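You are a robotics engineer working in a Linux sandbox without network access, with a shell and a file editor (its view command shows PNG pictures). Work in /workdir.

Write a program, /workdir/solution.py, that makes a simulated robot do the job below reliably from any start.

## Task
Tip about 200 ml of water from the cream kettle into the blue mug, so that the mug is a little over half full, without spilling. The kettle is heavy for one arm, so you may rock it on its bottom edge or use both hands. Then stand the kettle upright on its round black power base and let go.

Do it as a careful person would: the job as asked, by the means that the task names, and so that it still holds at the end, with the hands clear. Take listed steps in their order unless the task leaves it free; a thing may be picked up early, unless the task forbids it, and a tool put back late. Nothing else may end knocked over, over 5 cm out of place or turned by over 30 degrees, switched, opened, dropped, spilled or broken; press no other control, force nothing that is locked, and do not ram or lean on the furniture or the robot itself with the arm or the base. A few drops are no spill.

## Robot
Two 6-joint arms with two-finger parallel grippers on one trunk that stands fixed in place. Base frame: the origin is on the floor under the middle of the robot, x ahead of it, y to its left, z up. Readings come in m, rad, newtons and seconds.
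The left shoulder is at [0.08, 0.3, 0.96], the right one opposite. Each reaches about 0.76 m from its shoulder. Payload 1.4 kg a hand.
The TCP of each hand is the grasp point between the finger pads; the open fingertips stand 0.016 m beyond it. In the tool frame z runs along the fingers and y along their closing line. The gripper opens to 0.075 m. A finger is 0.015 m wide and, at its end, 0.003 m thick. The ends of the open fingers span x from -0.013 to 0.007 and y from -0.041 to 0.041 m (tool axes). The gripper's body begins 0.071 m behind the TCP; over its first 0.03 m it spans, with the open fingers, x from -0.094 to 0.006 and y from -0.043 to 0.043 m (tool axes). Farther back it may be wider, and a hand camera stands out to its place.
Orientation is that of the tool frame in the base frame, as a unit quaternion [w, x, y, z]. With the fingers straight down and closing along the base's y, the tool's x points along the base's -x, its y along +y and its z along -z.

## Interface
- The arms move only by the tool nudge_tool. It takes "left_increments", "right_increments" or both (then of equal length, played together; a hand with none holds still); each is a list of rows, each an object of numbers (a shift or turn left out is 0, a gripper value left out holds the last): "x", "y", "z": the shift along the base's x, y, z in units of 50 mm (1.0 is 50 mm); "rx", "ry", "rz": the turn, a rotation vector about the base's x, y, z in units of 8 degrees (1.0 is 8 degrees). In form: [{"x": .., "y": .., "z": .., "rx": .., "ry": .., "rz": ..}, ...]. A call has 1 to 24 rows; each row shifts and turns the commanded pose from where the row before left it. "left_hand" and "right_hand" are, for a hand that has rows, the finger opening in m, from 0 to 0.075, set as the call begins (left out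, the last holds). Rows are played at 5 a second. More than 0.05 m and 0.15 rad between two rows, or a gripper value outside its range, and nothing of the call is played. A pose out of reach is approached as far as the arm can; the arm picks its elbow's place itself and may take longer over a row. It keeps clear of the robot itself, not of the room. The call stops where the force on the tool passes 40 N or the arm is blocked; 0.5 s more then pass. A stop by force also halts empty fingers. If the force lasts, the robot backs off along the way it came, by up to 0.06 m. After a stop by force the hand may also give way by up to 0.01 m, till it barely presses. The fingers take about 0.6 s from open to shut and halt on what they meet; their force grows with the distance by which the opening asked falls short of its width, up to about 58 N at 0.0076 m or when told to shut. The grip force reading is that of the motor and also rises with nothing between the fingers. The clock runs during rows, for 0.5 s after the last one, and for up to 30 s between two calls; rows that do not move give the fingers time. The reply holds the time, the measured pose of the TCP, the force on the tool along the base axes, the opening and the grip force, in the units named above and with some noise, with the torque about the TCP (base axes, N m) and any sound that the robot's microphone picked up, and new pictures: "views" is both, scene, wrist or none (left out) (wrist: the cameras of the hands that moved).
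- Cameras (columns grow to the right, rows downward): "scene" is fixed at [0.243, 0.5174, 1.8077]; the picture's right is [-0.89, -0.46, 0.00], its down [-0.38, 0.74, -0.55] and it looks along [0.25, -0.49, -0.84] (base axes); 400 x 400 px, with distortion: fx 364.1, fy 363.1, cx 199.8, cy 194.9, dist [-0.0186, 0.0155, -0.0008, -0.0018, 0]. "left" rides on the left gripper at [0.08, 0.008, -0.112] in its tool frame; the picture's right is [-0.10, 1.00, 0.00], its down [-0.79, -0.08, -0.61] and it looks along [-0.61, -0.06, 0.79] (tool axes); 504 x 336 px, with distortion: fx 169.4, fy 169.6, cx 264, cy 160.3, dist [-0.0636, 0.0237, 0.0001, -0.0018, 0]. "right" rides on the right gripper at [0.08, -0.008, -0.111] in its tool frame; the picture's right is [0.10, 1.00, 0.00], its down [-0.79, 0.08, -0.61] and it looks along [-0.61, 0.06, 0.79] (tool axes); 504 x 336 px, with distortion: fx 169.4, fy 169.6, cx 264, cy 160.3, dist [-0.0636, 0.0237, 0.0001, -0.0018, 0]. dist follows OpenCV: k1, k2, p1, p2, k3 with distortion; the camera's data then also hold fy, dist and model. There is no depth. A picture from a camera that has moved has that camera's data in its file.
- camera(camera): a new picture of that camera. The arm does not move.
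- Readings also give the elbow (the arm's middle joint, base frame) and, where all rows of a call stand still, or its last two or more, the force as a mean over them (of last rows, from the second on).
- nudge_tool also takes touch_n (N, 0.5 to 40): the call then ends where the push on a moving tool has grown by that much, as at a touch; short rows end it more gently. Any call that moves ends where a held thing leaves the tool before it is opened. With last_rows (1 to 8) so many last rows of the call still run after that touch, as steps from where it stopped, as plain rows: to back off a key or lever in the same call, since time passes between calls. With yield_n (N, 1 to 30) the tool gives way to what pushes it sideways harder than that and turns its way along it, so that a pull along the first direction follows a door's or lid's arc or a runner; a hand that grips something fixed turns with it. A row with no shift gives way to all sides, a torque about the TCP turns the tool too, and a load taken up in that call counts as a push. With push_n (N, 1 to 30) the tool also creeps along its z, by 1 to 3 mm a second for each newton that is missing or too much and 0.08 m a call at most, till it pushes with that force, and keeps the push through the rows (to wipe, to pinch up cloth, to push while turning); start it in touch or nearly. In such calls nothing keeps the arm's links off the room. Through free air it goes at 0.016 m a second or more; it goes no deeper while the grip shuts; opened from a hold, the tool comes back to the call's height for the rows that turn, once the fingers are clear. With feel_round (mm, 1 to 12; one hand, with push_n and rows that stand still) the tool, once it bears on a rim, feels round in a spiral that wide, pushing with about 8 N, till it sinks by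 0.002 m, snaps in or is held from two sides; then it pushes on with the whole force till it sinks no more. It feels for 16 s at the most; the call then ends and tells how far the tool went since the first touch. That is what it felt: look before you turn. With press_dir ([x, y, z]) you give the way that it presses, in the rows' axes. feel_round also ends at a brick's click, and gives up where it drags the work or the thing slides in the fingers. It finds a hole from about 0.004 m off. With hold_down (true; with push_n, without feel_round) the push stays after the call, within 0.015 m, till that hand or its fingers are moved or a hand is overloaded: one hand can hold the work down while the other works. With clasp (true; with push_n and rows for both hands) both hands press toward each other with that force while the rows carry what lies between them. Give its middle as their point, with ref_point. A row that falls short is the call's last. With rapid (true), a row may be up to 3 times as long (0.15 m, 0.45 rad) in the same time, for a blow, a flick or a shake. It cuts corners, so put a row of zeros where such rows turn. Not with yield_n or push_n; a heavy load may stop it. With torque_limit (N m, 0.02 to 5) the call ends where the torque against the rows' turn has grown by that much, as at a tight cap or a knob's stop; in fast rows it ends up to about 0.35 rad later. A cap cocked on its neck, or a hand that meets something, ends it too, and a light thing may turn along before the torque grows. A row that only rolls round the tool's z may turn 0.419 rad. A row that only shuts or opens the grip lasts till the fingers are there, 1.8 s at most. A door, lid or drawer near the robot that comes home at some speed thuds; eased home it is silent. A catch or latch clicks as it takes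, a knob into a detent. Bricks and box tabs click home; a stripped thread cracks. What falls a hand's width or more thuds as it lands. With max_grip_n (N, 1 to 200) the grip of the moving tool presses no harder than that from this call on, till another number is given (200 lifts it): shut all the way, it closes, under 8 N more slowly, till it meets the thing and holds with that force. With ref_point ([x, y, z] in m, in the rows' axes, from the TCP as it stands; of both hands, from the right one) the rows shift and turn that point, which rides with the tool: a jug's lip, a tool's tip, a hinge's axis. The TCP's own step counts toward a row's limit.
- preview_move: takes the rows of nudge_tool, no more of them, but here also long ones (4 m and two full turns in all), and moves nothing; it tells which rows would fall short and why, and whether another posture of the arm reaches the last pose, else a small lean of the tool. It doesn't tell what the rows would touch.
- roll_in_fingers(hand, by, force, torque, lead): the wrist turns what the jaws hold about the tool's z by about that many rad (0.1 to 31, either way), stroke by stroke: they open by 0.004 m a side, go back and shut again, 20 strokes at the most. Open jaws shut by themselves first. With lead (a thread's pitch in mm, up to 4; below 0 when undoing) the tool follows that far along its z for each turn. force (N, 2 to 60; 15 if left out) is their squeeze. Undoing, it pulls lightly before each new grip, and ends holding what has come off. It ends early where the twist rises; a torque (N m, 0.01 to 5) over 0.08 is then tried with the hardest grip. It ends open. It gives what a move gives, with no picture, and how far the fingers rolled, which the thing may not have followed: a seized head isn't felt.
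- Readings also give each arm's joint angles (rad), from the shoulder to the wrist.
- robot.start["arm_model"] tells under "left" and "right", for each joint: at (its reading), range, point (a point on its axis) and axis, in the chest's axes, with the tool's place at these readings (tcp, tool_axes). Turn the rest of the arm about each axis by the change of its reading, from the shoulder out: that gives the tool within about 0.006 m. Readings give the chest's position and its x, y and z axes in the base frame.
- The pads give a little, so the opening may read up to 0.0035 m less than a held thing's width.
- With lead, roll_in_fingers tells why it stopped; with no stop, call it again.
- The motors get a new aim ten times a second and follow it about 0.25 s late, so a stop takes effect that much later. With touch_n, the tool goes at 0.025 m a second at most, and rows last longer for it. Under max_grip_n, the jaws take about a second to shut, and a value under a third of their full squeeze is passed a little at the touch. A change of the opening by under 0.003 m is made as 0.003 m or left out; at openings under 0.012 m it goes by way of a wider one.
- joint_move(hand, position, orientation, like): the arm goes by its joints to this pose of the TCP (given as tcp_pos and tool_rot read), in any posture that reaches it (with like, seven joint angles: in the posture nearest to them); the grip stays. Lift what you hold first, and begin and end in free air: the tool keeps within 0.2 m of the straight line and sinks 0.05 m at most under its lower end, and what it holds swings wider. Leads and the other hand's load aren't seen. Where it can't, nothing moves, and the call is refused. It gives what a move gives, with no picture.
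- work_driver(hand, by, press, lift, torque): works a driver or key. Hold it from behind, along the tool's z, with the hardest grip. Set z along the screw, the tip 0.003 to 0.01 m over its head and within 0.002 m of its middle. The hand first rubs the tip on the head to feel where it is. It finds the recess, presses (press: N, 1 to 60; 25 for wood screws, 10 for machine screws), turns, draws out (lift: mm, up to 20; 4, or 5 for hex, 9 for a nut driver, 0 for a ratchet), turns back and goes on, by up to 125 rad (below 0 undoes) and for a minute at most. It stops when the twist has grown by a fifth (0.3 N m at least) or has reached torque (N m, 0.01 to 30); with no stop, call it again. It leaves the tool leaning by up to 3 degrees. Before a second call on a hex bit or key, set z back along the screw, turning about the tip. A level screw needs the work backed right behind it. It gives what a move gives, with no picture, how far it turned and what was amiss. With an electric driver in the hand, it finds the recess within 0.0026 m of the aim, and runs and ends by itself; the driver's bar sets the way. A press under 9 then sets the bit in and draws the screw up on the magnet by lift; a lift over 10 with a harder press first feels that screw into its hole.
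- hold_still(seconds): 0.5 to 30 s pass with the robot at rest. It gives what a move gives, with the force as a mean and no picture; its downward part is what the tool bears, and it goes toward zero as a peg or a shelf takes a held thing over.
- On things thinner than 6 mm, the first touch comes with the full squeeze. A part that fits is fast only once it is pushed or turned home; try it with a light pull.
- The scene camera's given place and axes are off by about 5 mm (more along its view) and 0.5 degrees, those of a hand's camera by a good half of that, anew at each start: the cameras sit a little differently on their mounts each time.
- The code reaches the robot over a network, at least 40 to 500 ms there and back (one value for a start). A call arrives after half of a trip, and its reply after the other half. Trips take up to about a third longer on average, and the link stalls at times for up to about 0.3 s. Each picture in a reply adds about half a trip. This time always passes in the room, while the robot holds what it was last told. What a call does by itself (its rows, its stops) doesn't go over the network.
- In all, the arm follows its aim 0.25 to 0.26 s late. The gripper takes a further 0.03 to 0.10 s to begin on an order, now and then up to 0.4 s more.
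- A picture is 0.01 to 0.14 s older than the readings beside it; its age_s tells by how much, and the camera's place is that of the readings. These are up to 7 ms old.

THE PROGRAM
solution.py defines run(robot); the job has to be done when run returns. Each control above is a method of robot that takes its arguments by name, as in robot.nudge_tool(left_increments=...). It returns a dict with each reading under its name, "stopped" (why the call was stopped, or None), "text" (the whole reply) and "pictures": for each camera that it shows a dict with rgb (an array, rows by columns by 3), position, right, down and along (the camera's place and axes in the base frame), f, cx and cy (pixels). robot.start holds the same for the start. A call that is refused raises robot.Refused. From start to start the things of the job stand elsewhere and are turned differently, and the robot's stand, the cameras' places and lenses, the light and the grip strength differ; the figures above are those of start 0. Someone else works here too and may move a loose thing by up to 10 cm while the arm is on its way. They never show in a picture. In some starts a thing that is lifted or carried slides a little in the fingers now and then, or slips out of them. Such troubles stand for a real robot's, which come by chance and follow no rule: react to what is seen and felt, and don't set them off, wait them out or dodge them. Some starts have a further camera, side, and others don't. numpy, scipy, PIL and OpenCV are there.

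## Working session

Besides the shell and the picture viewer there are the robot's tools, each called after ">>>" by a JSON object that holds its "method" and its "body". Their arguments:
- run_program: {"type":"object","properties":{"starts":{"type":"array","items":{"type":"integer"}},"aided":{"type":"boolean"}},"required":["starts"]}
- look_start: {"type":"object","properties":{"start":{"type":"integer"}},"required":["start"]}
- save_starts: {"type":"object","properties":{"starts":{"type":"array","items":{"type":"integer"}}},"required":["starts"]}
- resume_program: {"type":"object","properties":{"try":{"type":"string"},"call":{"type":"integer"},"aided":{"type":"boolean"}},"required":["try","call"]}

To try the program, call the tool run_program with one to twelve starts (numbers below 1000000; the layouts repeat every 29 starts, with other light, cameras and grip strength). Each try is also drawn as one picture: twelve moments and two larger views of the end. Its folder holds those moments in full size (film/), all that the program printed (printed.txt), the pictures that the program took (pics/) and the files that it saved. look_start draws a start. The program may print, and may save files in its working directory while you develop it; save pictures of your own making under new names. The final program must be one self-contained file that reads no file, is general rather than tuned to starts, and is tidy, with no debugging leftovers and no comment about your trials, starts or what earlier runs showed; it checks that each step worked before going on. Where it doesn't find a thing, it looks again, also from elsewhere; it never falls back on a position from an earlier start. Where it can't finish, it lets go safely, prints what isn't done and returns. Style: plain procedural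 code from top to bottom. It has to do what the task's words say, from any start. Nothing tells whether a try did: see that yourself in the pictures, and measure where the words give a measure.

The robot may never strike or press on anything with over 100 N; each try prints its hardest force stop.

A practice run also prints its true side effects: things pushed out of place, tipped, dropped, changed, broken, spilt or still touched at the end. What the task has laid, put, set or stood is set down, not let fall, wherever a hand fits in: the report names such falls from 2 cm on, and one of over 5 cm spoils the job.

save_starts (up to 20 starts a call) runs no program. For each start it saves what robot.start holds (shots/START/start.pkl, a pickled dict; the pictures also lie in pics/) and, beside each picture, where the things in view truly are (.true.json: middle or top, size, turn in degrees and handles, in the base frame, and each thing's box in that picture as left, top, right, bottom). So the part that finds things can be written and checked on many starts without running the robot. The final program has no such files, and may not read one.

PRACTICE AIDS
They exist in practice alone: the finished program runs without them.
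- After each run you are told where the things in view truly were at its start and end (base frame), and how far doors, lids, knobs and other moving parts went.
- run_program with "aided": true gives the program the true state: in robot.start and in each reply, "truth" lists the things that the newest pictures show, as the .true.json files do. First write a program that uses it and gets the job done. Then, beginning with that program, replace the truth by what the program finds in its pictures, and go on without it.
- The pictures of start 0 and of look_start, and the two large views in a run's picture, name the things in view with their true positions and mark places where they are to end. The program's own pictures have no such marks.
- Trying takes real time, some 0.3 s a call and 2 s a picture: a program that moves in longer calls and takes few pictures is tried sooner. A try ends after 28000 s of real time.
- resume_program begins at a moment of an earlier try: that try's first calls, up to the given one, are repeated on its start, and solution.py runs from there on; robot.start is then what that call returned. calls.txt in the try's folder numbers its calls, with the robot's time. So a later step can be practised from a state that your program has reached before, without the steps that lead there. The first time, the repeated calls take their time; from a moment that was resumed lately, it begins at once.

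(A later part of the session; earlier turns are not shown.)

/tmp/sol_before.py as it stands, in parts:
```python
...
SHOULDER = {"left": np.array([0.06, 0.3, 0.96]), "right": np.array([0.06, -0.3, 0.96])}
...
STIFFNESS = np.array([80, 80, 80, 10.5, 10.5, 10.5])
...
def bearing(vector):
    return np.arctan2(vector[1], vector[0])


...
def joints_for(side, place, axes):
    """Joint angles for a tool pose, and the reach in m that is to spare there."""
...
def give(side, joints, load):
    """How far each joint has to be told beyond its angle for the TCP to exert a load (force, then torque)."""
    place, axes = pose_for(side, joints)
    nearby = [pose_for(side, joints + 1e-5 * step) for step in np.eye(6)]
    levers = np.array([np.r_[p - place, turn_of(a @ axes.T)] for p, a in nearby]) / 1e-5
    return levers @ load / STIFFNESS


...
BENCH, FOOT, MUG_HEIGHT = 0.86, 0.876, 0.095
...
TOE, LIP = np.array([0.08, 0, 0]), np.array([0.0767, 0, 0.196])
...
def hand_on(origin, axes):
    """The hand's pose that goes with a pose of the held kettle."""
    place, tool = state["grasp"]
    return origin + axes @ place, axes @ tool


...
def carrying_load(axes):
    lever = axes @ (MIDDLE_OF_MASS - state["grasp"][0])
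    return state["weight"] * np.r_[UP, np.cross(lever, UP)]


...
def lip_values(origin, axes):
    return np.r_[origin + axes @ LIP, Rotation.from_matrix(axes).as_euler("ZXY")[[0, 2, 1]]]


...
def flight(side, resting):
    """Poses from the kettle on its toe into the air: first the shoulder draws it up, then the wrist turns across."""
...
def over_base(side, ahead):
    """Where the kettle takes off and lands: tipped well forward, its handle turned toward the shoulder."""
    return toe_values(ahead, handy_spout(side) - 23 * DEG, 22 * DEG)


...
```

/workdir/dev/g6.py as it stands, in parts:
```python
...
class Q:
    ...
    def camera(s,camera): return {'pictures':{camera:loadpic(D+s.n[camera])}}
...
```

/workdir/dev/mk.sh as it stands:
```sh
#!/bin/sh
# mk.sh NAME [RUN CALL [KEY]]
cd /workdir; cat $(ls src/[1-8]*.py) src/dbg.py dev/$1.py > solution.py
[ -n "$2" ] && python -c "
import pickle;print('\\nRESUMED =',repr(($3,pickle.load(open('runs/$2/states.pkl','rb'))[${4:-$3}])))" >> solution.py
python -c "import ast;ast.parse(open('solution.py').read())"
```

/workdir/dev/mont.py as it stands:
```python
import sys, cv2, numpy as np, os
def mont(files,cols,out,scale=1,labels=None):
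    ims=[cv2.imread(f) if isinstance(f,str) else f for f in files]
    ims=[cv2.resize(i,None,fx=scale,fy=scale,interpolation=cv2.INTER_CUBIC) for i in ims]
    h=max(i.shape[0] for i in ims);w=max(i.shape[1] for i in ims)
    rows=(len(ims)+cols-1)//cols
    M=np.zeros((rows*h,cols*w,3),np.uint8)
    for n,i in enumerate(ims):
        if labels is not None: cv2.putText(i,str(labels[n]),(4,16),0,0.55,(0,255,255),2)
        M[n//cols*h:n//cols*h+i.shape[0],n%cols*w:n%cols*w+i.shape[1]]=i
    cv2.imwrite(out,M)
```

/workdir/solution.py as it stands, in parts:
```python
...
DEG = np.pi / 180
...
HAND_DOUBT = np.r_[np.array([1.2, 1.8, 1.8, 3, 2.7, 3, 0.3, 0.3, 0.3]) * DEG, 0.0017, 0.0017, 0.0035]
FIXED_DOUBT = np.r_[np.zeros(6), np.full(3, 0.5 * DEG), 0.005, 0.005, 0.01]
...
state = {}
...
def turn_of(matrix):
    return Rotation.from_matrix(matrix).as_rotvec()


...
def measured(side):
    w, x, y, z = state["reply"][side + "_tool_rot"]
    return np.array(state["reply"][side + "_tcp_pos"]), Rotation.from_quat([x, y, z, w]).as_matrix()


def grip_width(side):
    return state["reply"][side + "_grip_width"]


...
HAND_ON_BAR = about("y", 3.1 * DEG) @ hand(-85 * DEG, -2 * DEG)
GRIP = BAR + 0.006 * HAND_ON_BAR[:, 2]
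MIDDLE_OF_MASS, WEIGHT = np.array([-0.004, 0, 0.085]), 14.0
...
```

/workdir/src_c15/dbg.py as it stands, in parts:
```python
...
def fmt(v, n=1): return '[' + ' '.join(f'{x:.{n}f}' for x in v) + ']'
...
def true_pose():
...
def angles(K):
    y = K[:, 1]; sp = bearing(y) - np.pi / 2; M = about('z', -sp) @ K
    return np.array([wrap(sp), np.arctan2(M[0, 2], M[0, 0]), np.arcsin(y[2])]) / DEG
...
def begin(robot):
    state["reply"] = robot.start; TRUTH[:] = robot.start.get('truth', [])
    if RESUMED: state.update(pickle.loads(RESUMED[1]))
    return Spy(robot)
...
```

```bash
cd /workdir && cat src/20_see.py
```

```text
# The things. A kettle's axes stand on the middle of its foot, x toward the spout; a mug's x is its handle.
BENCH, FOOT, MUG_HEIGHT = 0.86, 0.876, 0.095
HANDLE = [(-0.066, 0, 0.1783), (-0.1052, 0, 0.1783), (-0.1219, 0, 0.1598), (-0.1268, 0, 0.0692), (-0.1165, 0, 0.0467), (-0.08, 0, 0.0355)]
BEAK = [(0.0574, -0.0236, 0.196), (0.079, 0, 0.196), (0.0574, 0.0236, 0.196)]
LID, LID_FRONT = [(0.059, 0.1963), (0.0582, 0.2), (0.045, 0.2034), (0.025, 0.2057)], 0.045
LID_KNOB, BRIM = [(0.008, 0.2164), (0.0113, 0.219), (0.0113, 0.2236), (0.0085, 0.2255)], (0.0625, 0.193)
FINGER = [[(0.005, 0.0033, 0.015), (0.005, 0.0072, -0.008), (0.005, 0.0162, -0.03), (0.005, 0.0236, -0.048)],
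          [(-0.0088, 0, 0.013), (-0.0198, 0, 0), (-0.0319, 0, -0.02), (-0.0463, 0, -0.04)]]

# Kinds of edges: the thing's side of it is darker, bluer, just different or less blue.
DARK, BLUE, ANY, WARM = 0, 1, 2, 3


def kettle_radius(z):
    return 0.0815 - 0.1122 * z


def ring(radius, z, count):
    angles = np.linspace(-np.pi, np.pi, count, endpoint=False)
    return np.c_[radius * np.cos(angles), radius * np.sin(angles), np.full(count, z)]


def edge(points, inside, kind, keep=True, closed=False):
    """Rows of an outline: a point, its tangent, the way to the thing's own side, and the kind of edge."""
    along = np.roll(points, -1, 0) - np.roll(points, 1, 0) if closed else np.gradient(points, axis=0)
    inward = inside - points
    along, inward = (v / np.linalg.norm(v, axis=1, keepdims=True) for v in (along, inward))
    return np.c_[points, along, inward, np.broadcast_to(kind, len(points)), np.broadcast_to(keep, len(points))]


def path_through(corners, count):
    """Evenly spaced points on a path through corners."""
    path = np.array(corners)
    lengths = np.r_[0, np.cumsum(np.linalg.norm(np.diff(path, axis=0), axis=1))]
    return np.stack([np.interp(np.linspace(0, lengths[-1], count), lengths, c) for c in path.T], 1)


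def tube_edges(path, radius, eye, kind):
    aside = np.cross(np.gradient(path, axis=0), eye - path)
    aside *= radius / np.linalg.norm(aside, axis=1, keepdims=True)
    return [edge(path + sign * aside, path, kind) for sign in (-1, 1)]


def cone_edges(low, high, eye, kind, count):
    """The two sides of a cone's silhouette, between rings given as (radius, z)."""
    slope = (high[0] - low[0]) / (high[1] - low[1])
    half = np.arccos(np.clip((low[0] + slope * (eye[2] - low[1])) / flat(eye), -1, 1))
    radii, heights = np.linspace(low, high, count).T
    axis = heights[:, None] * UP
    return [edge(axis + radii[:, None] * unit(bearing(eye) + sign * half), axis, kind, 0 < half < np.pi) for sign in (-1, 1)]


def facing(points, eye):
    """How squarely the wall of a round body faces eye at these points."""
    return (points * (eye - points))[:, :2].sum(1) / flat(points.T) / np.linalg.norm(eye - points, axis=1)


def drop_hidden(rows, eye, radius_at, top):
    """Unmarks the rows that lie behind a round body."""
    sight = eye - rows[:, :3]
    sight /= np.linalg.norm(sight, axis=1, keepdims=True)
    probe = rows[:, None, :3] + sight[:, None] * np.linspace(0.004, 0.24, 40)[:, None]
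    z = probe[..., 2]
    within = (z > 0) & (z < top) & (np.hypot(probe[..., 0], probe[..., 1]) < radius_at(z) - 0.0015)
    rows[within.any(1), 10] = 0
    return rows


def hull_edge(points, eye, kind, count):
    """The silhouette of the convex body that has these points."""
    sight = points.mean(0) - eye
    across = unit(bearing(sight) + np.pi / 2)
    seen = (points - eye) @ np.c_[across, np.cross(sight, across)] / ((points - eye) @ sight)[:, None]
    corners = points[cv2.convexHull(seen.astype(np.float32), returnPoints=False).ravel()]
    return edge(path_through(np.vstack([corners, corners[0]]), count + 1)[1:], points.mean(0), kind, closed=True)


def kettle_outline(eye):
    """The lid, its knob, the beak, the dark foot, the water gauge, the sides and the handle, as seen from eye."""
    band, brim = ring(kettle_radius(0.016), 0.016, 64), ring(*BRIM, 48)
    heights = np.r_[np.linspace(0.034, 0.1374, 12), 0.1374, np.linspace(0.1374, 0.034, 12), 0.034]
    angles = 77.8 * DEG + np.r_[np.full(12, -0.0125), 0, np.full(12, 0.0125), 0] / kettle_radius(heights)
    gauge = np.c_[kettle_radius(heights) * np.cos(angles), kettle_radius(heights) * np.sin(angles), heights]
    lid = hull_edge(np.minimum(np.vstack([ring(*circle, 48) for circle in LID]), [LID_FRONT, 1, 1]), eye, DARK, 56)
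    knob = hull_edge(np.vstack([ring(*circle, 24) for circle in LID_KNOB]) + [0.013, 0, 0], eye, DARK, 16)
    behind = knob[:, :3] + (knob[:, :3] - eye) * (knob[:, 2:3] - 0.2) / np.maximum(eye[2] - knob[:, 2:3], 1e-3)
    knob[:, 10] = flat(behind.T) > 0.064
    lid[:, 10] = eye[2] > 0.17
    body = np.vstack([lid, knob, edge(path_through(BEAK, 10), 0.196 * UP, ANY, eye[2] > 0.17),
                      edge(brim, brim - UP, ANY, (facing(brim, eye) > 0.1) & (eye[2] < 0.17), closed=True),
                      edge(band, band - UP, DARK, facing(band, eye) > 0.25, closed=True),
                      edge(gauge, gauge.mean(0), DARK, facing(gauge, eye) > 0.25, closed=True),
                      *cone_edges((kettle_radius(0.03), 0.03), (kettle_radius(0.18), 0.18), eye, ANY, 14)])
    sight = (eye - body[:, :3]) / np.linalg.norm(eye - body[:, :3], axis=1, keepdims=True)
    offset = path_through(HANDLE, 40)[None] - body[:, None, :3]
    ahead = (offset * sight[:, None]).sum(2)
    body[((ahead > 0) & ((offset**2).sum(2) - ahead**2 < 0.015**2)).any(1), 10] = 0
    return drop_hidden(np.vstack([body, *tube_edges(path_through(HANDLE, 22), 0.0108, eye, DARK)]), eye, kettle_radius, 0.195)


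def base_outline(eye):
    low, high = ring(0.0894, BENCH - FOOT, 48), ring(0.0894, 0.004, 48)
    front = facing(low, eye) > 0
    return np.vstack([edge(low, 0 * UP, DARK, front, closed=True), edge(high, 0 * UP, DARK, ~front, closed=True)])


def covered_base_outline(eye):
    return drop_hidden(base_outline(eye), eye, lambda z: kettle_radius(z) + 0.008, 0.2)


def mug_outline(eye):
    rim, foot = ring(0.0393, MUG_HEIGHT, 36), ring(0.037, 0.002, 36)
    bow = np.linspace(-1.3, 1.3, 12)
    handle = np.c_[0.039 + 0.0318 * np.cos(bow), 0 * bow, 0.053 + 0.0318 * np.sin(bow)]
    rows = np.vstack([edge(rim, MUG_HEIGHT * UP, np.where(facing(rim, eye) > 0.15, WARM, ANY), closed=True),
                      edge(foot, 0.01 * UP, BLUE, facing(foot, eye) > 0, closed=True),
                      *cone_edges((0.037, 0.012), (0.0393, 0.085), eye, BLUE, 8), *tube_edges(handle, 0.006, eye, ANY)])
    return drop_hidden(rows, eye, lambda z: 0.038, 0.094)


def finger_outline(half):
    """Both fingers, so far from the middle, as their hand's camera sees them."""
    sides = [(path_through(corners, 20) + [0, half, 0]) * [1, sign, 1] for corners in FINGER for sign in (-1, 1)]
    return np.vstack([edge(points, points.mean(0) + UP, ANY) for points in sides])


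def project(picture, points):
    """Pixels of points in the base frame."""
    offset = points - picture["position"]
    depth = np.maximum(offset @ picture["along"], 0.01)
    x, y = (np.clip(offset @ picture[way] / depth, -2, 2) for way in ("right", "down"))
    k1, k2, p1, p2, k3 = picture.get("dist", np.zeros(5))
    r2 = x * x + y * y
    grow = 1 + r2 * (k1 + r2 * (k2 + r2 * k3))
    u = x * grow + 2 * p1 * x * y + p2 * (r2 + 2 * x * x)
    v = y * grow + 2 * p2 * x * y + p1 * (r2 + 2 * y * y)
    return np.stack([picture["f"] * u + picture["cx"], picture.get("fy", picture["f"]) * v + picture["cy"]], -1)


def robot_mask(picture, camera, sides):
    """The pixels that these arms and hands may cover."""
    mask = np.zeros(picture["rgb"].shape[:2], np.uint8)
    for side in sides:
        place, axes = measured(side)
        half = grip_width(side) / 2
        sections = (0.018, (-0.013, 0.007), (half, half + 0.004)), (-0.062, (-0.09, 0.007), (half, half + 0.028))
        parts = [[(x, sign * y, z) for z, xs, ys in sections for x in xs for y in ys] for sign in (-1, 1)]
        parts.append([(x, y, z) for x in (-0.094, 0.008) for y in (-0.05, 0.05) for z in (-0.055, -0.14)])
        for part in parts:
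            corners = project(picture, place + np.array(part) @ axes.T)
            cv2.fillConvexPoly(mask, cv2.convexHull(corners.astype(np.int32)), 1)
        if side != camera:
            points = arm_points(side, joints_for(side, place, axes)[0])[0]
            for point in np.vstack([np.linspace(a, b, 8) for a, b in zip(points[:3], points[1:4])]):
                depth = (point - picture["position"]) @ picture["along"]
                if depth > 0.08:
                    cv2.circle(mask, project(picture, point).astype(int).tolist(), int(0.05 * picture["f"] / depth), 1, -1)
    return cv2.dilate(mask, np.ones((7, 7), np.uint8))


def prepare(picture, camera, sides=SHOULDER):
    """Adds layers to a picture: brightness and warmth of colour against the light nearby, and 1 where the robot isn't in the way."""
    picture = {key: np.array(value, float) if key in ("position", "right", "down", "along") else value
               for key, value in picture.items()}
    rgb = cv2.GaussianBlur(picture["rgb"].astype(np.float32), (0, 0), 0.7)
    light = cv2.GaussianBlur(rgb.mean(2), (0, 0), 12) + 30
    shade, warmth = rgb.mean(2) / light, (rgb[..., 0] - rgb[..., 2]) / light
    picture["layers"] = np.dstack([shade, warmth, 1 - robot_mask(picture, camera, sides)]).astype(np.float32)
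    picture["camera"], picture["joints"] = camera, read_joints(camera) if camera in SHOULDER else None
    return picture


def sample(layers, pixels):
    """The layers at pixels of any shape; 0 beyond the picture."""
    grid = pixels.reshape(-1, pixels.shape[-2], 2).astype(np.float32)
    values = [cv2.remap(layers, part[..., 0], part[..., 1], cv2.INTER_LINEAR) for part in np.array_split(grid, len(grid) // 30000 + 1)]
    return np.concatenate(values).reshape(*pixels.shape[:-1], -1)


def edge_strength(layers, pixels, normals, kinds, gap=1.0):
    """How well the picture shows edges of these kinds at pixels (..., n, 2), and whether they can be seen."""
    inner, outer = sample(layers, pixels + gap * normals), sample(layers, pixels - gap * normals)
    darker, bluer = np.moveaxis(outer - inner, -1, 0)[:2]
    strength = np.choose(kinds.astype(int), [darker, bluer, np.hypot(darker, 1.5 * bluer), -bluer])
    seen = np.minimum(inner[..., 2], outer[..., 2]) > 0.99
    return np.maximum(strength, 0) * seen, seen


def true_camera(picture, errors):
    """The picture with its camera where it truly is."""
    camera, error = picture["camera"], errors[CAMERAS[picture["camera"]]]
    axes = np.c_[picture["right"], picture["down"], picture["along"]]
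    position, axes = picture["position"] + axes @ error[9:], axes @ turn(error[6:9])
    if picture["joints"] is not None:
        (read, read_tool), (place, tool) = (pose_for(camera, picture["joints"] + extra) for extra in (0, error[:6]))
        position, axes = place + tool @ read_tool.T @ (position - read), tool @ read_tool.T @ axes
    return {**picture, "position": position, "right": axes[:, 0], "down": axes[:, 1], "along": axes[:, 2]}


def outline_in(picture, model, values):
    """A model's visible outline: its pixels, normals and kinds, and a function for how the pixels move with each value.

    The values are the cameras' errors followed by those of the model."""
    eye = true_camera(picture, values)["position"]
    parts = [outline((eye - origin) @ axes) for outline, origin, axes in model(values[48:])]
    if any(rows[:, 10].any() for rows in parts):
        parts = [rows[rows[:, 10] > 0] for rows in parts]

    def pixels(values, nudge=None):
        points = [origin + (rows[:, :3] + (0 if nudge is None else 0.001 * rows[:, nudge:nudge + 3])) @ axes.T
                  for rows, (_, origin, axes) in zip(parts, model(values[48:]))]
        return project(true_camera(picture, values), np.vstack(points))

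    def slopes():
        result = np.zeros((*here.shape, len(values)))
        for column in np.r_[CAMERAS[picture["camera"]], 48:len(values)]:
            result[..., column] = (pixels(values + 1e-4 * (np.arange(len(values)) == column)) - here) / 1e-4
        return result

    here = pixels(values)
    along, inward = pixels(values, 3) - here, pixels(values, 6) - here
    normals = along[:, ::-1] * [1, -1] / (np.linalg.norm(along, axis=1, keepdims=True) + 1e-9)
    normals *= np.sign((normals * inward).sum(1, keepdims=True))
    return here, normals, np.vstack(parts)[:, 9], slopes


def nearest_edges(picture, model, values, reach):
    """For each point of the outline: how far off the picture's edge is, the trust in that, whether it is in sight, and its slopes."""
    here, normals, kinds, slopes = outline_in(picture, model, values)
    offsets = np.arange(-reach, reach + 0.1, 0.25)
    strength, seen = edge_strength(picture["layers"], here + offsets[:, None, None] * normals, normals, kinds)
    best = np.argmax(strength * np.exp(-(offsets[:, None] / (2.4 * reach)) ** 2), 0)
    miss, height = offsets[best], strength[best, np.arange(len(best))]
    trust = np.clip((height - 0.03) / 0.12, 0, 1) * seen.all(0) * (np.abs(miss) < reach)
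    return miss, trust, seen.all(0), (slopes() * normals[..., None]).sum(1)


def refine(pictures, model, values, prior, doubt, reaches=(6, 4, 3, 2, 2)):
    """Pulls a model onto the edges in pictures, against a prior and the doubt (covariance) in it.

    Gives the values, the doubt that is left and, for each picture, the share of its edges found and the share in sight."""
    for reach in reaches:
        views = [nearest_edges(picture, model, values, reach) for picture in pictures]
        miss, trust, _, slopes = (np.concatenate(part) for part in zip(*views))
        step = np.zeros(len(values))
        for _ in range(4):
            weight = trust / (1 + ((miss - slopes @ step) / (0.3 * reach)) ** 2) / 2.0**2
            left = np.linalg.solve(np.eye(len(values)) + doubt @ slopes.T @ (weight[:, None] * slopes), doubt)
            step = prior - values + left @ slopes.T @ (weight * (miss - slopes @ (prior - values)))
        values = values + step
    found = [(trust * np.exp(-0.5 * (miss - slopes @ step) ** 2)).sum() / max(seen.sum(), 1) for miss, trust, seen, slopes in views]
    return values, (left + left.T) / 2, np.array(found), np.array([view[2].mean() for view in views])


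def best_shift(picture, model, values, span, step=2.0):
    """The shift in pixels, up to span, at which the outline fits the picture best, and how well it does there."""
    here, normals, kinds, _ = outline_in(picture, model, values)
    steps = np.arange(-span, span + 0.1, step)
    shifts = np.stack(np.meshgrid(steps, steps), -1).reshape(-1, 1, 2)
    strength, seen = edge_strength(picture["layers"], here + shifts, normals, kinds, 0.5 + step)
    scores = (np.minimum(strength, 0.3) - 0.1 * seen).sum(1)
    return shifts[np.argmax(scores), 0], scores.max()


def shifted(picture, model, values, doubt, shift):
    """The likeliest values that move the outline by shift pixels, and the doubt that is left."""
    slopes = outline_in(picture, model, values)[3]().mean(0)
    gain = doubt @ slopes.T @ np.linalg.inv(slopes @ doubt @ slopes.T + 0.25 * np.eye(2))
    return values + gain @ shift, doubt - gain @ slopes @ doubt


def kettle_axes(spout, tilt=0.0, lean=0.0):
    return about("z", spout) @ about("x", lean) @ about("y", tilt)


def standing_kettle(values):
    """Values: the kettle's x, y and spout bearing, and the base's offset from it."""
    x, y, spout, base_x, base_y = values
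    return [(kettle_outline, np.array([x, y, FOOT]), about("z", spout)),
            (covered_base_outline, np.array([x + base_x, y + base_y, FOOT]), np.eye(3))]


def kettle_alone(values):
    return standing_kettle(values)[:1]


def resting_kettle(values):
    """Values: x and y of the middle of the kettle's foot, its spout bearing, tilt and lean, and the base's x and y."""
    axes = kettle_axes(*values[2:5])
    return [(kettle_outline, np.r_[values[:2], FOOT + kettle_radius(0) * flat(axes[:, 2])], axes),
            (covered_base_outline, np.r_[values[5:], FOOT], np.eye(3))]


def bare_base(values):
    return [(base_outline, np.r_[values[:2], FOOT], np.eye(3))]


def standing_mug(values):
    """Values: the mug's x, y and handle bearing."""
    return [(mug_outline, np.array([values[0], values[1], BENCH]), about("z", values[2]))]


def patch(picture, places, radii, heights, angles):
    """Brightness and warmth on rings round each of many places; angles count from the camera's side. Neutral where hidden."""
    picture = true_camera(picture, state["errors"])
    toward = np.arctan2(*(picture["position"][:2] - places).T[::-1])[:, None, None] + np.array(angles)
    radii, heights = np.array(radii)[:, None], np.array(heights)[:, None]
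    x, y = places[:, :1, None] + radii * np.cos(toward), places[:, 1:, None] + radii * np.sin(toward)
    points = np.stack(np.broadcast_arrays(x, y, heights), -1)
    values = sample(picture["layers"], project(picture, points))
    return np.where(values[..., 2] > 0.99, values[..., 0], 0.7), values[..., 1] * (values[..., 2] > 0.99)


def kettle_likeness(picture, places):
    """A light body between a dark lid and a dark foot."""
    heights, front = np.array([0.04, 0.1, 0.16]), np.linspace(-1, 1, 5)
    body = patch(picture, places, kettle_radius(heights), FOOT + heights, front)[0]
    lid = patch(picture, places, [0.02, 0.045], [FOOT + 0.2] * 2, np.arange(6) * np.pi / 3)[0]
    foot = patch(picture, places, [0.083, 0.089], [FOOT + 0.006, FOOT - 0.005], front)[0]
    return body.mean((1, 2)) - np.maximum(lid.mean((1, 2)), foot.mean((1, 2)))


def base_likeness(picture, places):
    """A dark disc on a lighter bench."""
    around = np.arange(16) * np.pi / 8
    inside = patch(picture, places, [0.05, 0.078], [FOOT] * 2, around)[0]
    return patch(picture, places, [0.105], [BENCH], around)[0].mean((1, 2)) - inside.mean((1, 2))


def mug_likeness(picture, places):
    """A round rim with a blue side under it or a blue handle beside it."""
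    around, rim = np.arange(24) * np.pi / 12, BENCH + MUG_HEIGHT
    side = patch(picture, places, [0.038] * 2, [BENCH + 0.03, BENCH + 0.07], np.linspace(-1, 1, 5))[1]
    handle = patch(picture, places, [0.052, 0.066], [rim - 0.013, rim - 0.02], around)[1]
    blue = np.clip(np.maximum(-side.mean((1, 2)), -handle.mean(1).min(1)) / 0.12, 0, 1)
    likely = blue > 0.1
    if likely.any():
        shade, warmth = patch(picture, places[likely], [0.036, 0.043], [rim] * 2, around)
        blue[likely] *= np.minimum(np.hypot(shade[:, 0] - shade[:, 1], 1.5 * (warmth[:, 0] - warmth[:, 1])) / 0.3, 1).mean(1)
    return blue * likely


def search(picture, model, likeness, extra=(), near=None):
    """Looks for a thing all over the bench, or within 0.14 m of a place. Gives its values, or None."""
    places = np.stack(np.meshgrid(np.arange(0.2, 1.05, 0.004), np.arange(-0.7, 0.7, 0.004)), -1).reshape(-1, 2)
    if near is not None:
        places = places[np.linalg.norm(places - near[:2], axis=1) < 0.14]
    scores = likeness(picture, places)
    spread = np.r_[np.zeros(48), 0.02, 0.02, 0.3, extra]
    best, top = (0, None), scores.max()
    for _ in range(5):
        place, like = places[np.argmax(scores)], scores.max()
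        if like <= max(0.6 * top, 0.2):
            break
        scores[np.linalg.norm(places - place, axis=1) < 0.03] = 0
        trials = [np.r_[state["errors"], place, angle, np.zeros(len(extra))] for angle in np.arange(-180, 180, 6) * DEG]
        fits = [best_shift(picture, model, values, 4, 1.0) for values in trials]
        for index in np.argsort([-score for _, score in fits])[:3]:
            values = shifted(picture, model, trials[index], np.diag(spread**2 * (np.arange(len(spread)) < 50)), fits[index][0])[0]
            values, _, (found,), (in_sight,) = refine([picture], model, values, values, np.diag(spread**2), (3, 2, 2, 2))
            merit = best_shift(picture, model, values, 0, 1.0)[1]
            if found > 0.55 and in_sight > 0.55 and merit > best[0]:
                best = (merit, values[48:])
    return best[1]


def look(robot, camera, sides=SHOULDER):
    return prepare(robot.camera(camera=camera)["pictures"][camera], camera, sides)


def fit(pictures, model, guess, spread, span=16, tries=4, learn=True, least=0.45):
    """Fits a model in pictures, starting from several guesses, and learns their cameras' errors.

    Gives the model's values, or None if the last picture doesn't show it. Others that don't are left out."""
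    prior, random, best = np.r_[state["errors"], guess], np.random.default_rng(0), None
    doubt = np.diag(np.r_[np.zeros(48), spread] ** 2)
    doubt[:48, :48] = state["doubt"] * learn
    for picture in pictures:
        if learn and picture["joints"] is not None:
            doubt[CAMERAS[picture["camera"]][:6], CAMERAS[picture["camera"]][:6]] += JOINT_PLAY**2
    for trial in range(tries):
        loose = trial % 2
        values, rest = random.multivariate_normal(prior, 0.3 * (trial > 1) * doubt, check_valid="ignore"), doubt
        for picture in pictures:
            values, rest = shifted(picture, model, values, rest, best_shift(picture, model, values, span)[0])
        values, rest, found, in_sight = refine(pictures, model, values, prior, doubt * 4**loose, (14, 14, 9) * loose + (6, 4, 3, 2, 2))
        if best is None or found @ in_sight > best[2] @ best[3] + 0.02:
            best = values, rest, found, in_sight
        if best[2].min() > 0.75:
            break
    values, rest, found, in_sight = best
    DEBUG_FIT(pictures, model, values, prior, found, in_sight)
    shown = np.minimum(found / least, in_sight / 0.22)
    if shown[:-1].min(initial=1) < 1:
        worst = np.argmin(shown[:-1])
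        return fit(pictures[:worst] + pictures[worst + 1:], model, guess, spread, span, tries, learn, least)
    if shown[-1] < 1:
        return None
    if learn:
        state["errors"], state["doubt"] = values[:48], rest[:48, :48]
    return values[48:]


def see_fingers(robot, side):
    """Learns from the fingers' place in its picture how a hand's camera sits on its mount."""
    picture = {**look(robot, side, ()), "joints": None}

    def fingers(_):
        return [(lambda eye: finger_outline(grip_width(side) / 2), *measured(side))]

    fit([picture], fingers, np.zeros(0), np.zeros(0), 8)
```

```bash
cd /workdir && cp solution.py /workdir/dev/final_c15.txt && cat > dev/e70.py <<'EOF'

def run(robot):
    robot = begin(robot)
    state.update(fixed=["scene"], errors=np.zeros(48), doubt=np.diag(np.r_[HAND_DOUBT, HAND_DOUBT, FIXED_DOUBT, FIXED_DOUBT] ** 2), grasp=(GRIP, HAND_ON_BAR), weight=WEIGHT)
    def tell(tag):
        robot.camera(camera='scene'); tp = true_pose(); robot.camera(camera='left')
        p, R = measured('left'); g = tp[1].T @ (p - tp[0]), tp[1].T @ R
        r = state['reply']
        print(tag, 'true', fmt(angles(tp[1])), 'nominal', fmt(angles(R @ HAND_ON_BAR.T)), 'slide', fmt((g[0] - GRIP) * 1000, 0), 'turn', fmt(turn_of(g[1] @ HAND_ON_BAR.T) / DEG), 'w', grip_width('left'), r['left_gripper_force'], 'F', r['left_force'], 'M', r['left_moment'], 'tcp', p, 't', r['clock'])
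    tell('now')
    for s in (1, 4):
        state['reply'] = robot.hold_still(seconds=s); tell(f'+{s}')
EOF
sh dev/mk.sh e70
```

```text
(no output)
```

>>> {"method": "resume_program", "body": {"try": "078_start232", "call": 76, "aided": true}}

```text
start 232: the program ran to its end; ended at 195 s after 8 calls; force stops 0; side effects: kettle tipped; kettle is still touched; picture: runs/079_start232/film.png
truly, at the start (base frame, m): kettle middle [0.794, 0.139, 0.974], turned -45.0 degrees; mug middle [0.434, -0.067, 0.907], turned -178.0 degrees; kettle base middle [0.772, 0.161, 0.871], turned -45.0 degrees; ukulele middle [0.779, -0.339, 0.894], turned -137.0 degrees; cleaning sponge middle [0.587, 0.064, 0.875]; tap head middle [0.585, 0.585, 1.009], turned to 0.0 degrees (shut 0.0, open 85.0); ukulele a string middle [0.757, -0.342, 0.929], slid to -0.0 (shut 0.0, open 0.003); ukulele e string middle [0.765, -0.334, 0.929], slid to -0.0 (shut 0.0, open 0.003); ukulele c string middle [0.774, -0.326, 0.929], slid to -0.0 (shut 0.0, open 0.003); ukulele g string middle [0.782, -0.318, 0.929], slid to -0.0 (shut 0.0, open 0.003); plug middle [0.511, 0.68, 0.886], turned -45.0 degrees; kettle switch middle [0.743, 0.054, 0.898], turned to 0.0 degrees (shut 0.0, open 14.0); picks drawer middle [0.748, -0.171, 0.66], slid to 0.0 (shut 0.0, open 0.35); bench tuner middle [0.82, -0.17, 0.87], turned -45.0 degrees; kettle lid middle [0.775, 0.159, 1.075], turned to -0.0 degrees (shut 0.0, open 82.0)
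truly, at the end (base frame, m): kettle middle [0.404, 0.114, 1.222], turned 128.0 degrees; mug middle [0.434, -0.067, 0.907], turned -178.0 degrees; kettle base middle [0.77, 0.16, 0.871], turned -46.0 degrees; kettle lid middle [0.463, 0.038, 1.262], turned to -0.0 degrees (shut 0.0, open 82.0); kettle switch middle [0.434, 0.232, 1.194], turned to -0.0 degrees (shut 0.0, open 14.0)
truly, parts that move: tap head turns from 0 (shut) to 85 (open) degrees: 0 at the start, 0 to 0 on the way, 0 at the end; ukulele a string slides from 0 (shut) to 3 (open) mm: -0 at the start, -0 to -0 on the way, -0 at the end; ukulele e string slides from 0 (shut) to 3 (open) mm: -0 at the start, -0 to -0 on the way, -0 at the end; ukulele c string slides from 0 (shut) to 3 (open) mm: -0 at the start, -0 to -0 on the way, -0 at the end; ukulele g string slides from 0 (shut) to 3 (open) mm: -0 at the start, -0 to -0 on the way, -0 at the end; kettle switch turns from 0 (shut) to 14 (open) degrees: 0 at the start, 0 to 0 on the way, -0 at the end; picks drawer slides from 0 (shut) to 350 (open) mm: 0 at the start, 0 to 0 on the way, 0 at the end; kettle lid turns from 0 (shut) to 82 (open) degrees: -0 at the start, -0 to 0.3 on the way, -0 at the end
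now true [-52.0 51.8 0.2] nominal [13.2 25.4 -2.1] slide [5 11 24] turn [-42.6 -24.5 50.1] w 0.0228 58.5 F [1.7, 0.0, -15.4] M [0.09, 0.03, -0.01] tcp [0.399 0.128 1.32 ] t 185.7
+1 true [-51.9 51.7 0.3] nominal [13.2 25.4 -2.2] slide [5 12 24] turn [-42.7 -24.4 49.9] w 0.0228 57.8 F [0.3, -0.7, -15.8] M [0.11, 0.05, 0.06] tcp [0.399 0.128 1.32 ] t 188.3
+4 true [-51.8 51.6 0.4] nominal [13.1 25.3 -2.2] slide [5 12 24] turn [-42.6 -24.5 49.9] w 0.0228 57.9 F [-0.1, -1.1, -14.4] M [0.1, 0.07, 0.02] tcp [0.399 0.129 1.32 ] t 193.9
```

```bash
cd /workdir && cat dev/g6.py; cat dev/ed.py; cat dev/final.py | head -40; cat dev/e60.py; nproc; ls runs/079_start232 runs/079_start232/pics; cat runs/079_start232/calls.txt | tail -12
```

```text
# rebuilds the program's state of try 074_start219 at call 126 from its pictures
exec(open('/workdir/dev/g1.py').read().split("if __name__")[0])
exec(open('/workdir/src/70_run.py').read())
def mount(side):
    state['reply']=S; P,R=measured(side); c=S['pictures'][side]; return R.T@(np.array(c['position'])-P), R.T@np.c_[c['right'],c['down'],c['along']]
MO={s:mount(s) for s in SHOULDER}; state['reply']={k:v for k,v in S.items() if k!='pictures'}
def at(name,width):
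    side=name.split('_')[1]; c=loadpic(D+name); u,_,v=np.linalg.svd(np.c_[c['right'],c['down'],c['along']]@MO[side][1].T); R=u@v
    state['reply'].update({side+'_tcp_pos':c['position']-R@MO[side][0],side+'_tool_rot':Rotation.from_matrix(R).as_quat()[[3,0,1,2]],side+'_grip_width':width})
class Q:
    def __init__(s,*names): s.n={n.split('_')[1]:n for n in names}
    def camera(s,camera): return {'pictures':{camera:loadpic(D+s.n[camera])}}
state.update(fixed=['scene','side'],grasp=(GRIP,HAND_ON_BAR),weight=WEIGHT,level=0.0,level_seen=False,flowed=False,grain=0.05,steepest=0.0,carrier='left')
for s,n in (('left','005_left'),('right','010_right')): at(n,0.075); see_fingers(Q(n),s)
state['kettle']=find(Q('011_scene'),standing_kettle,kettle_likeness,(0.003,0.003))[0]
def sk(a,b,w=0.06):
    at(b,w); print(b,sight_kettle(Q(a,b,'000_side'),'left'),state['kettle'],joint_error('left')/DEG)
for a,b in ((14,15),(18,19),(39,40),(43,44),(64,65),(67,68),(87,88),(90,91),(107,108)): sk(f'{a:03d}_scene',f'{b:03d}_left')
at('005_left',0.06); state['mug']=find(Q('110_scene'),standing_mug,mug_likeness)[0]; plan_pour('left',state['mug'])
for a in (113,117):
    at(f'{a+2}_right',0.0); q=Q(f'{a}_scene',f'{a+1}_side',f'{a+2}_right')
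    state['mug']=fit([look(q,c) for c in ('scene','side','right')],standing_mug,state['mug'],[.008,.008,.1],44,8); print(state['mug'],joint_error('right')/DEG)
at('010_right',0.0); sk('122_scene','123_left'); sk('125_scene','126_left',0.05)
at('135_left',0.0225); state['kettle']=fit([look(Q('135_left'),'left',['left'])],kettle_alone,state['kettle'],[0.006,0.006,0.06,0,0],8,12,least=0.5); note_grasp('left',*kettle_pose())
at('140_left',0.0225); DEBUG_TEXT=print; see_grasp(Q('140_left'),'left')
at('153_left',0.0225)
for s in SHOULDER: state[s]={'way':np.zeros(6)}; restart_from_here(s)
state['left']['joints']=joints_to('left',*hand_on(*lip_pose(waiting_values())))[0]
print((state['left']['joints']-read_joints('left'))/DEG, state['spout']/DEG, state['base'])
state['left']['joints']=read_joints('left')
pickle.dump({126:pickle.dumps(state)},open('/workdir/runs/074_start219/states.pkl','wb'))
def sub(path, old, new, count=1):
    path='/workdir/src/'+path+'.py'; s=open(path).read(); assert old in s, (path, old[:70]); open(path,'w').write(s.replace(old,new,count))
def between(path, start, end, new):
    path='/workdir/src/'+path+'.py'; s=open(path).read(); a=s.index(start); b=s.index(end,a) if end else len(s); open(path,'w').write(s[:a]+new+s[b:])
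import glob,re,ast,sys
text=''.join(open(f).read() for f in sorted(glob.glob('/workdir/src/[0-8]*.py')))
out=[l for l in text.split('\n') if not re.match(r'\s*(DEBUG_\w+|TELL)\(',l) and not re.match(r'\s*state\["score"\] =',l)]
text='\n'.join(out)
text=text.replace('''    state["streak"] = line_scores''','''    streak = line_scores''').replace('state["streak"]','streak').replace('except robot.Refused as refusal:','except robot.Refused:')
assert 'DEBUG' not in text and 'TELL' not in text
tree=ast.parse(text)
names={n.id for n in ast.walk(tree) if isinstance(n,ast.Name) and isinstance(n.ctx,ast.Load)}
top=[n.name for n in tree.body if isinstance(n,ast.FunctionDef)]+[t.id for n in tree.body if isinstance(n,ast.Assign) for x in n.targets for t in ast.walk(x) if isinstance(t,ast.Name)]
print('unused top-level:',[n for n in top if n not in names and n!='run'])
import builtins
for f in tree.body:
    if isinstance(f,ast.FunctionDef):
        st={n.id for n in ast.walk(f) if isinstance(n,ast.Name) and isinstance(n.ctx,ast.Store)}|{a.arg for a in ast.walk(f) if isinstance(a,ast.arg)}|{n.name for n in ast.walk(f) if isinstance(n,ast.FunctionDef)}
        ld={n.id for n in ast.walk(f) if isinstance(n,ast.Name) and isinstance(n.ctx,ast.Load)}
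        un=st-ld-{'_',f.name}; unknown=ld-st-set(top)-set(dir(builtins))-{'np','cv2','median_filter','differential_evolution','Rotation'}
        if un or unknown: print(f.name,'unused',un,'unknown',unknown)
print(len(text.split('\n')),'lines; longest',max(map(len,text.split('\n'))),'; over 140:',sum(len(l)>140 for l in text.split('\n')))
open(sys.argv[1] if len(sys.argv)>1 else '/workdir/solution.py','w').write(text)
def run(robot):
    robot = begin(robot); side = 'left'; state['reply'] = robot.start
    for s in SHOULDER: restart_from_here(s)
    take_up_load(robot, side); TELL(robot, side, 'resumed')
    see_grasp(robot, side); TELL(robot, side, 'seen'); plan_pour(side, state['mug'])
    fill_mug(robot, side); land_kettle(robot, side)
    if holds_handle(side): seat_kettle(robot, side)
    leave_handle(robot, side); park(robot, side); print(kettle_seated(robot), state['level'], state['level_seen'])
2
runs/079_start232:
calls.txt
film
film.png
pics
printed.txt
solution.py
states.pkl

runs/079_start232/pics:
102_scene.json
102_scene.png
103_left.json
103_left.png
105_scene.json
105_scene.png
106_left.json
106_left.png
108_scene.json
108_scene.png
109_left.json
109_left.png
73 164.7 s camera
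74 176.7 s nudge_tool
75 177.0 s camera
76 185.7 s nudge_tool
77 186.0 s camera
78 186.4 s camera
79 188.3 s hold_still
80 188.6 s camera
81 189.0 s camera
82 193.9 s hold_still
83 194.2 s camera
84 194.6 s camera
```

```bash
cd /workdir && cat > dev/h1.py <<'EOF'
exec(open('/workdir/dev/final_c15.txt').read())
np.set_printoptions(precision=1, suppress=True, linewidth=170)
state.update(errors=np.zeros(48), grasp=(GRIP, HAND_ON_BAR), weight=WEIGHT)
for base in ([0.772,0.161],[0.772,0.091],[0.76,0.068],[0.81,0.118]):
    state['base']=np.array(base); side='left'
    d=over_base(side,-0.05); print('base',base,'reach bearing',bearing(np.r_[base,0]-SHOULDER[side])/DEG)
    for p in flight(side,d)[1::2]:
        h=hand_on(*p); j,s=joints_for(side,*h); v=lip_values(*p)
        print('  spout,tilt,lean',v[3:]/DEG,'toe',(p[0]+p[1]@TOE-np.r_[base,FOOT])*100,'joints',j/DEG,'torque',give(side,j,carrying_load(p[1]))*STIFFNESS)
EOF
python dev/h1.py
```

```text
base [0.772, 0.161] reach bearing -11.046612280969775
  spout,tilt,lean [24. 22.  0.] toe [-4.6 -2.   0. ] joints [ -8.2  32.9  87.7 -30.1 -52.4 -24.6] torque [-0.  -8.7 -6.7 -3.3 -0.   1.1]
  spout,tilt,lean [23.9 22.1  0. ] toe [-4.8 -2.   0.6] joints [ -8.2  32.1  87.4 -29.  -52.5 -24.6] torque [-0.  -8.7 -6.7 -3.3 -0.   1.1]
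  spout,tilt,lean [23.9 22.4  0.2] toe [-5.4 -1.9  2.2] joints [ -8.2  30.   86.6 -25.8 -52.6 -24.7] torque [-0.  -8.6 -6.8 -3.3 -0.   1.1]
  spout,tilt,lean [23.6 23.   0.4] toe [-6.7 -1.7  4.7] joints [ -7.9  26.7  85.3 -20.7 -53.1 -24.9] torque [ 0.  -8.4 -6.8 -3.3 -0.   1.1]
  spout,tilt,lean [22.9 24.   0.6] toe [-8.7 -1.4  7.7] joints [ -7.4  22.4  83.7 -14.3 -54.3 -25.5] torque [-0.  -8.2 -6.8 -3.2 -0.   1. ]
  spout,tilt,lean [21.7 25.6  0.7] toe [-11.5  -1.   10.9] joints [ -6.5  17.7  81.8  -7.1 -56.4 -26.5] torque [-0.  -7.8 -6.7 -3.1 -0.1  1. ]
  spout,tilt,lean [20.1 27.6  0.7] toe [-15.1  -0.6  13.9] joints [ -5.2  12.8  79.9   0.3 -59.3 -28. ] torque [-0.  -7.3 -6.5 -3.  -0.1  0.9]
  spout,tilt,lean [18.2 29.9  0.6] toe [-19.   -0.3  16.5] joints [ -3.7   8.2  78.2   7.2 -62.8 -29.7] torque [-0.  -6.7 -6.2 -2.8 -0.1  0.8]
  spout,tilt,lean [16.3 32.1  0.4] toe [-22.9  -0.1  18.5] joints [ -2.2   4.4  76.7  12.9 -66.2 -31.4] torque [ 0.  -6.2 -5.9 -2.7 -0.1  0.8]
  spout,tilt,lean [14.7 33.9  0.2] toe [-25.9   0.1  19.9] joints [ -1.    1.6  75.6  17.1 -69.  -32.8] torque [-0.  -5.8 -5.7 -2.5 -0.1  0.7]
base [0.772, 0.091] reach bearing -16.359038362880867
  spout,tilt,lean [18.6 22.   0. ] toe [-4.7 -1.6  0. ] joints [-13.6  36.5  81.8 -27.8 -52.4 -24.6] torque [ 0.  -9.  -6.8 -3.3 -0.   1.1]
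  spout,tilt,lean [18.6 22.1  0. ] toe [-5.  -1.5  0.6] joints [-13.6  35.7  81.6 -26.8 -52.4 -24.6] torque [-0.  -8.9 -6.8 -3.3 -0.   1.1]
  spout,tilt,lean [18.6 22.4  0.2] toe [-5.7 -1.4  2.3] joints [-13.6  33.4  81.2 -23.7 -52.5 -24.7] torque [-0.  -8.8 -6.8 -3.3 -0.   1.1]
  spout,tilt,lean [18.3 23.   0.4] toe [-7.1 -1.   4.8] joints [-13.3  29.7  80.5 -18.9 -53.  -24.9] torque [ 0.  -8.6 -6.8 -3.3 -0.   1.1]
  spout,tilt,lean [17.6 24.   0.6] toe [-9.3 -0.4  7.9] joints [-12.8  24.9  79.6 -12.8 -54.2 -25.5] torque [-0.  -8.3 -6.8 -3.2 -0.   1. ]
  spout,tilt,lean [16.4 25.6  0.7] toe [-12.4   0.3  11.1] joints [-11.9  19.6  78.6  -5.9 -56.3 -26.5] torque [ 0.  -7.9 -6.7 -3.1 -0.1  1. ]
  spout,tilt,lean [14.8 27.6  0.7] toe [-16.1   1.1  14.2] joints [-10.6  14.2  77.6   1.2 -59.2 -28. ] torque [-0.  -7.4 -6.5 -3.  -0.1  0.9]
  spout,tilt,lean [12.8 29.9  0.6] toe [-20.3   1.8  16.7] joints [ -9.1   9.1  76.7   7.7 -62.7 -29.7] torque [-0.  -6.8 -6.2 -2.8 -0.1  0.8]
  spout,tilt,lean [10.9 32.1  0.4] toe [-24.2   2.4  18.6] joints [ -7.6   4.9  75.9  13.3 -66.2 -31.4] torque [ 0.  -6.2 -5.9 -2.7 -0.1  0.8]
  spout,tilt,lean [ 9.3 33.9  0.2] toe [-27.3   2.8  19.9] joints [ -6.4   1.8  75.3  17.2 -69.  -32.8] torque [ 0.  -5.8 -5.7 -2.5 -0.1  0.7]
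base [0.76, 0.068] reach bearing -18.33667142442715
  spout,tilt,lean [16.7 22.   0. ] toe [-4.8 -1.4  0. ] joints [-15.6  35.5  83.5 -28.5 -52.4 -24.6] torque [ 0.  -8.9 -6.7 -3.3 -0.   1.1]
  spout,tilt,lean [16.7 22.1  0. ] toe [-5.  -1.4  0.6] joints [-15.6  34.7  83.3 -27.4 -52.4 -24.6] torque [-0.  -8.9 -6.8 -3.3 -0.   1.1]
  spout,tilt,lean [16.6 22.4  0.2] toe [-5.7 -1.2  2.2] joints [-15.5  32.4  82.7 -24.3 -52.5 -24.7] torque [ 0.  -8.8 -6.8 -3.3 -0.   1.1]
  spout,tilt,lean [16.3 23.   0.4] toe [-7.1 -0.8  4.8] joints [-15.3  28.8  81.9 -19.4 -53.  -24.9] torque [-0.  -8.6 -6.8 -3.3 -0.   1.1]
  spout,tilt,lean [15.6 24.   0.6] toe [-9.2 -0.2  7.8] joints [-14.8  24.2  80.8 -13.2 -54.2 -25.5] torque [ 0.  -8.3 -6.8 -3.2 -0.   1. ]
  spout,tilt,lean [14.4 25.6  0.7] toe [-12.1   0.6  11.1] joints [-13.9  19.1  79.6  -6.2 -56.3 -26.5] torque [ 0.  -7.9 -6.7 -3.1 -0.1  1. ]
  spout,tilt,lean [12.8 27.6  0.7] toe [-15.8   1.5  14.1] joints [-12.6  13.8  78.3   0.9 -59.3 -28. ] torque [-0.  -7.4 -6.5 -3.  -0.1  0.9]
  spout,tilt,lean [10.9 29.9  0.6] toe [-19.8   2.4  16.7] joints [-11.1   8.9  77.1   7.6 -62.7 -29.7] torque [-0.  -6.8 -6.2 -2.8 -0.1  0.8]
  spout,tilt,lean [ 8.9 32.1  0.4] toe [-23.7   3.2  18.6] joints [ -9.6   4.7  76.1  13.2 -66.2 -31.4] torque [-0.  -6.2 -5.9 -2.7 -0.1  0.8]
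  spout,tilt,lean [ 7.4 33.9  0.2] toe [-26.8   3.7  19.9] joints [ -8.4   1.8  75.4  17.2 -69.  -32.8] torque [-0.  -5.8 -5.7 -2.5 -0.1  0.7]
base [0.81, 0.118] reach bearing -13.64011302638286
  spout,tilt,lean [21.4 22.   0. ] toe [-4.7 -1.8  0. ] joints [-11.1  43.7  69.7 -22.9 -52.2 -24.6] torque [ 0.  -9.4 -6.8 -3.3 -0.   1.1]
  spout,tilt,lean [21.4 22.1  0. ] toe [-4.9 -1.8  0.7] joints [-11.1  42.7  69.7 -21.8 -52.2 -24.6] torque [ 0.  -9.3 -6.8 -3.3 -0.   1.1]
  spout,tilt,lean [21.3 22.4  0.2] toe [-5.9 -1.6  2.6] joints [-11.   39.9  69.7 -18.7 -52.3 -24.7] torque [ 0.  -9.2 -6.8 -3.3 -0.   1.1]
  spout,tilt,lean [21.  23.   0.4] toe [-7.6 -1.2  5.6] joints [-10.8  35.4  69.7 -13.9 -52.9 -24.9] torque [ 0.  -9.  -6.8 -3.3 -0.   1.1]
  spout,tilt,lean [20.3 24.   0.6] toe [-10.3  -0.7   9.1] joints [-10.3  29.8  69.7  -7.7 -54.1 -25.5] torque [-0.  -8.6 -6.8 -3.2 -0.   1. ]
  spout,tilt,lean [19.1 25.6  0.7] toe [-14.    0.   12.7] joints [ -9.4  23.5  69.7  -0.8 -56.2 -26.5] torque [ 0.  -8.1 -6.6 -3.1 -0.1  1. ]
  spout,tilt,lean [17.4 27.6  0.7] toe [-18.4   0.8  16. ] joints [ -8.1  17.   69.7   6.3 -59.1 -28. ] torque [-0.  -7.5 -6.4 -3.  -0.1  0.9]
  spout,tilt,lean [15.5 29.9  0.6] toe [-23.2   1.4  18.7] joints [ -6.6  10.9  69.7  12.9 -62.6 -29.7] torque [ 0.  -6.8 -6.1 -2.8 -0.1  0.8]
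  spout,tilt,lean [13.5 32.1  0.4] toe [-27.8   1.9  20.7] joints [ -5.1   5.8  69.7  18.5 -66.1 -31.4] torque [-0.  -6.2 -5.8 -2.7 -0.1  0.8]
  spout,tilt,lean [11.9 33.9  0.2] toe [-31.3   2.2  21.9] joints [ -3.8   2.2  69.7  22.5 -69.  -32.8] torque [ 0.  -5.7 -5.5 -2.5 -0.1  0.7]
```

```bash
cd /workdir && cat dev/g1.py; cat dev/m.py; ls shots | head -50 | tr '\n' ' '; cat runs/079_start232/pics/103_left.json
```

```text
exec(open('/workdir/dev/rep.py').read())
import time
S=pickle.load(open('/workdir/shots/219/start.pkl','rb'))
state['reply']=S; P0,R0=measured('left'); c=S['pictures']['left']
Mp=R0.T@(np.array(c['position'])-P0); MA=R0.T@np.c_[c['right'],c['down'],c['along']]
def wp(f,width):
    c=loadpic(f); u,_,v=np.linalg.svd(np.c_[c['right'],c['down'],c['along']]@MA.T); R=u@v; p=c['position']-R@Mp
    state['reply']={**S,'left_tcp_pos':p,'left_tool_rot':Rotation.from_matrix(R).as_quat()[[3,0,1,2]],'left_grip_width':width}
    return c
class Rb:
    def __init__(s,c): s.c=c
    def camera(s,camera): return {'pictures':{camera:s.c}}
D='/workdir/runs/074_start219/pics/'
if __name__=='__main__':
    see_fingers(Rb(wp(D+'005_left',0.075)),'left')
    state['grasp']=GRIP,HAND_ON_BAR
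    DEBUG_TEXT=print; ims=[];names=[]
    for n in (135,137,140,153,178,202,230,258):
        t=time.time(); ok=see_grasp(Rb(wp(D+f'{n}_left',0.0225)),'left'); a=LAST['fit']; print(n,ok,a[4],a[5],a[2][48:],f'{time.time()-t:.1f}s')
        ims.append(overlay(a[0][0],a[1],a[2],2,20)[:640,:560]); names.append(n)
    mont(ims,4,'/workdir/view/a.png',0.8,names)
import sys,glob,os,cv2
sys.path.insert(0,'/workdir/dev')
from mont import mont
# usage: m.py out cols scale files...
out,cols,scale=sys.argv[1],int(sys.argv[2]),float(sys.argv[3]);fs=sys.argv[4:]
mont(fs,cols,f'/workdir/view/{out}.png',scale,[os.path.basename(f)[:-4] for f in fs])
0 1 10 11 12 13 14 15 16 17 18 19 2 20 21 219 22 23 24 25 26 27 28 29 3 30 31 32 33 34 35 36 37 38 39 4 5 6 7 8 9 {"position": [0.3346, 0.2233, 1.2419], "right": [0.8763, 0.2822, -0.3905], "down": [0.0924, 0.6971, 0.711], "along": [0.4728, -0.6591, 0.5849], "f": 169.4, "cx": 264.0, "cy": 160.3, "fy": 169.6, "dist": [-0.0636, 0.0237, 0.0001, -0.0018, 0], "model": "radial", "age_s": 0.027}
```

>>> {"method": "save_starts", "body": {"starts": [232,229,230,231,233,234,235,236,237,238,240,243,220,224,226]}}

```text
shots/232: start.pkl, pics/000_scene.true.json, pics/000_right.true.json, pics/000_left.true.json, pics/000_side.true.json
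shots/229: start.pkl, pics/000_scene.true.json, pics/000_right.true.json, pics/000_left.true.json, pics/000_side.true.json
shots/230: start.pkl, pics/000_scene.true.json, pics/000_right.true.json, pics/000_left.true.json, pics/000_side.true.json
shots/231: start.pkl, pics/000_scene.true.json, pics/000_right.true.json, pics/000_left.true.json, pics/000_side.true.json
shots/233: start.pkl, pics/000_scene.true.json, pics/000_right.true.json, pics/000_left.true.json, pics/000_side.true.json
shots/234: start.pkl, pics/000_scene.true.json, pics/000_right.true.json, pics/000_left.true.json, pics/000_side.true.json
shots/235: start.pkl, pics/000_scene.true.json, pics/000_right.true.json, pics/000_left.true.json, pics/000_side.true.json
shots/236: start.pkl, pics/000_scene.true.json, pics/000_right.true.json, pics/000_left.true.json, pics/000_side.true.json
shots/237: start.pkl, pics/000_scene.true.json, pics/000_right.true.json, pics/000_left.true.json
shots/238: start.pkl, pics/000_scene.true.json, pics/000_right.true.json, pics/000_left.true.json
shots/240: start.pkl, pics/000_scene.true.json, pics/000_right.true.json, pics/000_left.true.json
shots/243: start.pkl, pics/000_scene.true.json, pics/000_right.true.json, pics/000_left.true.json, pics/000_side.true.json
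shots/220: start.pkl, pics/000_scene.true.json, pics/000_right.true.json, pics/000_left.true.json
shots/224: start.pkl, pics/000_scene.true.json, pics/000_right.true.json, pics/000_left.true.json
shots/226: start.pkl, pics/000_scene.true.json, pics/000_right.true.json, pics/000_left.true.json, pics/000_side.true.json
```

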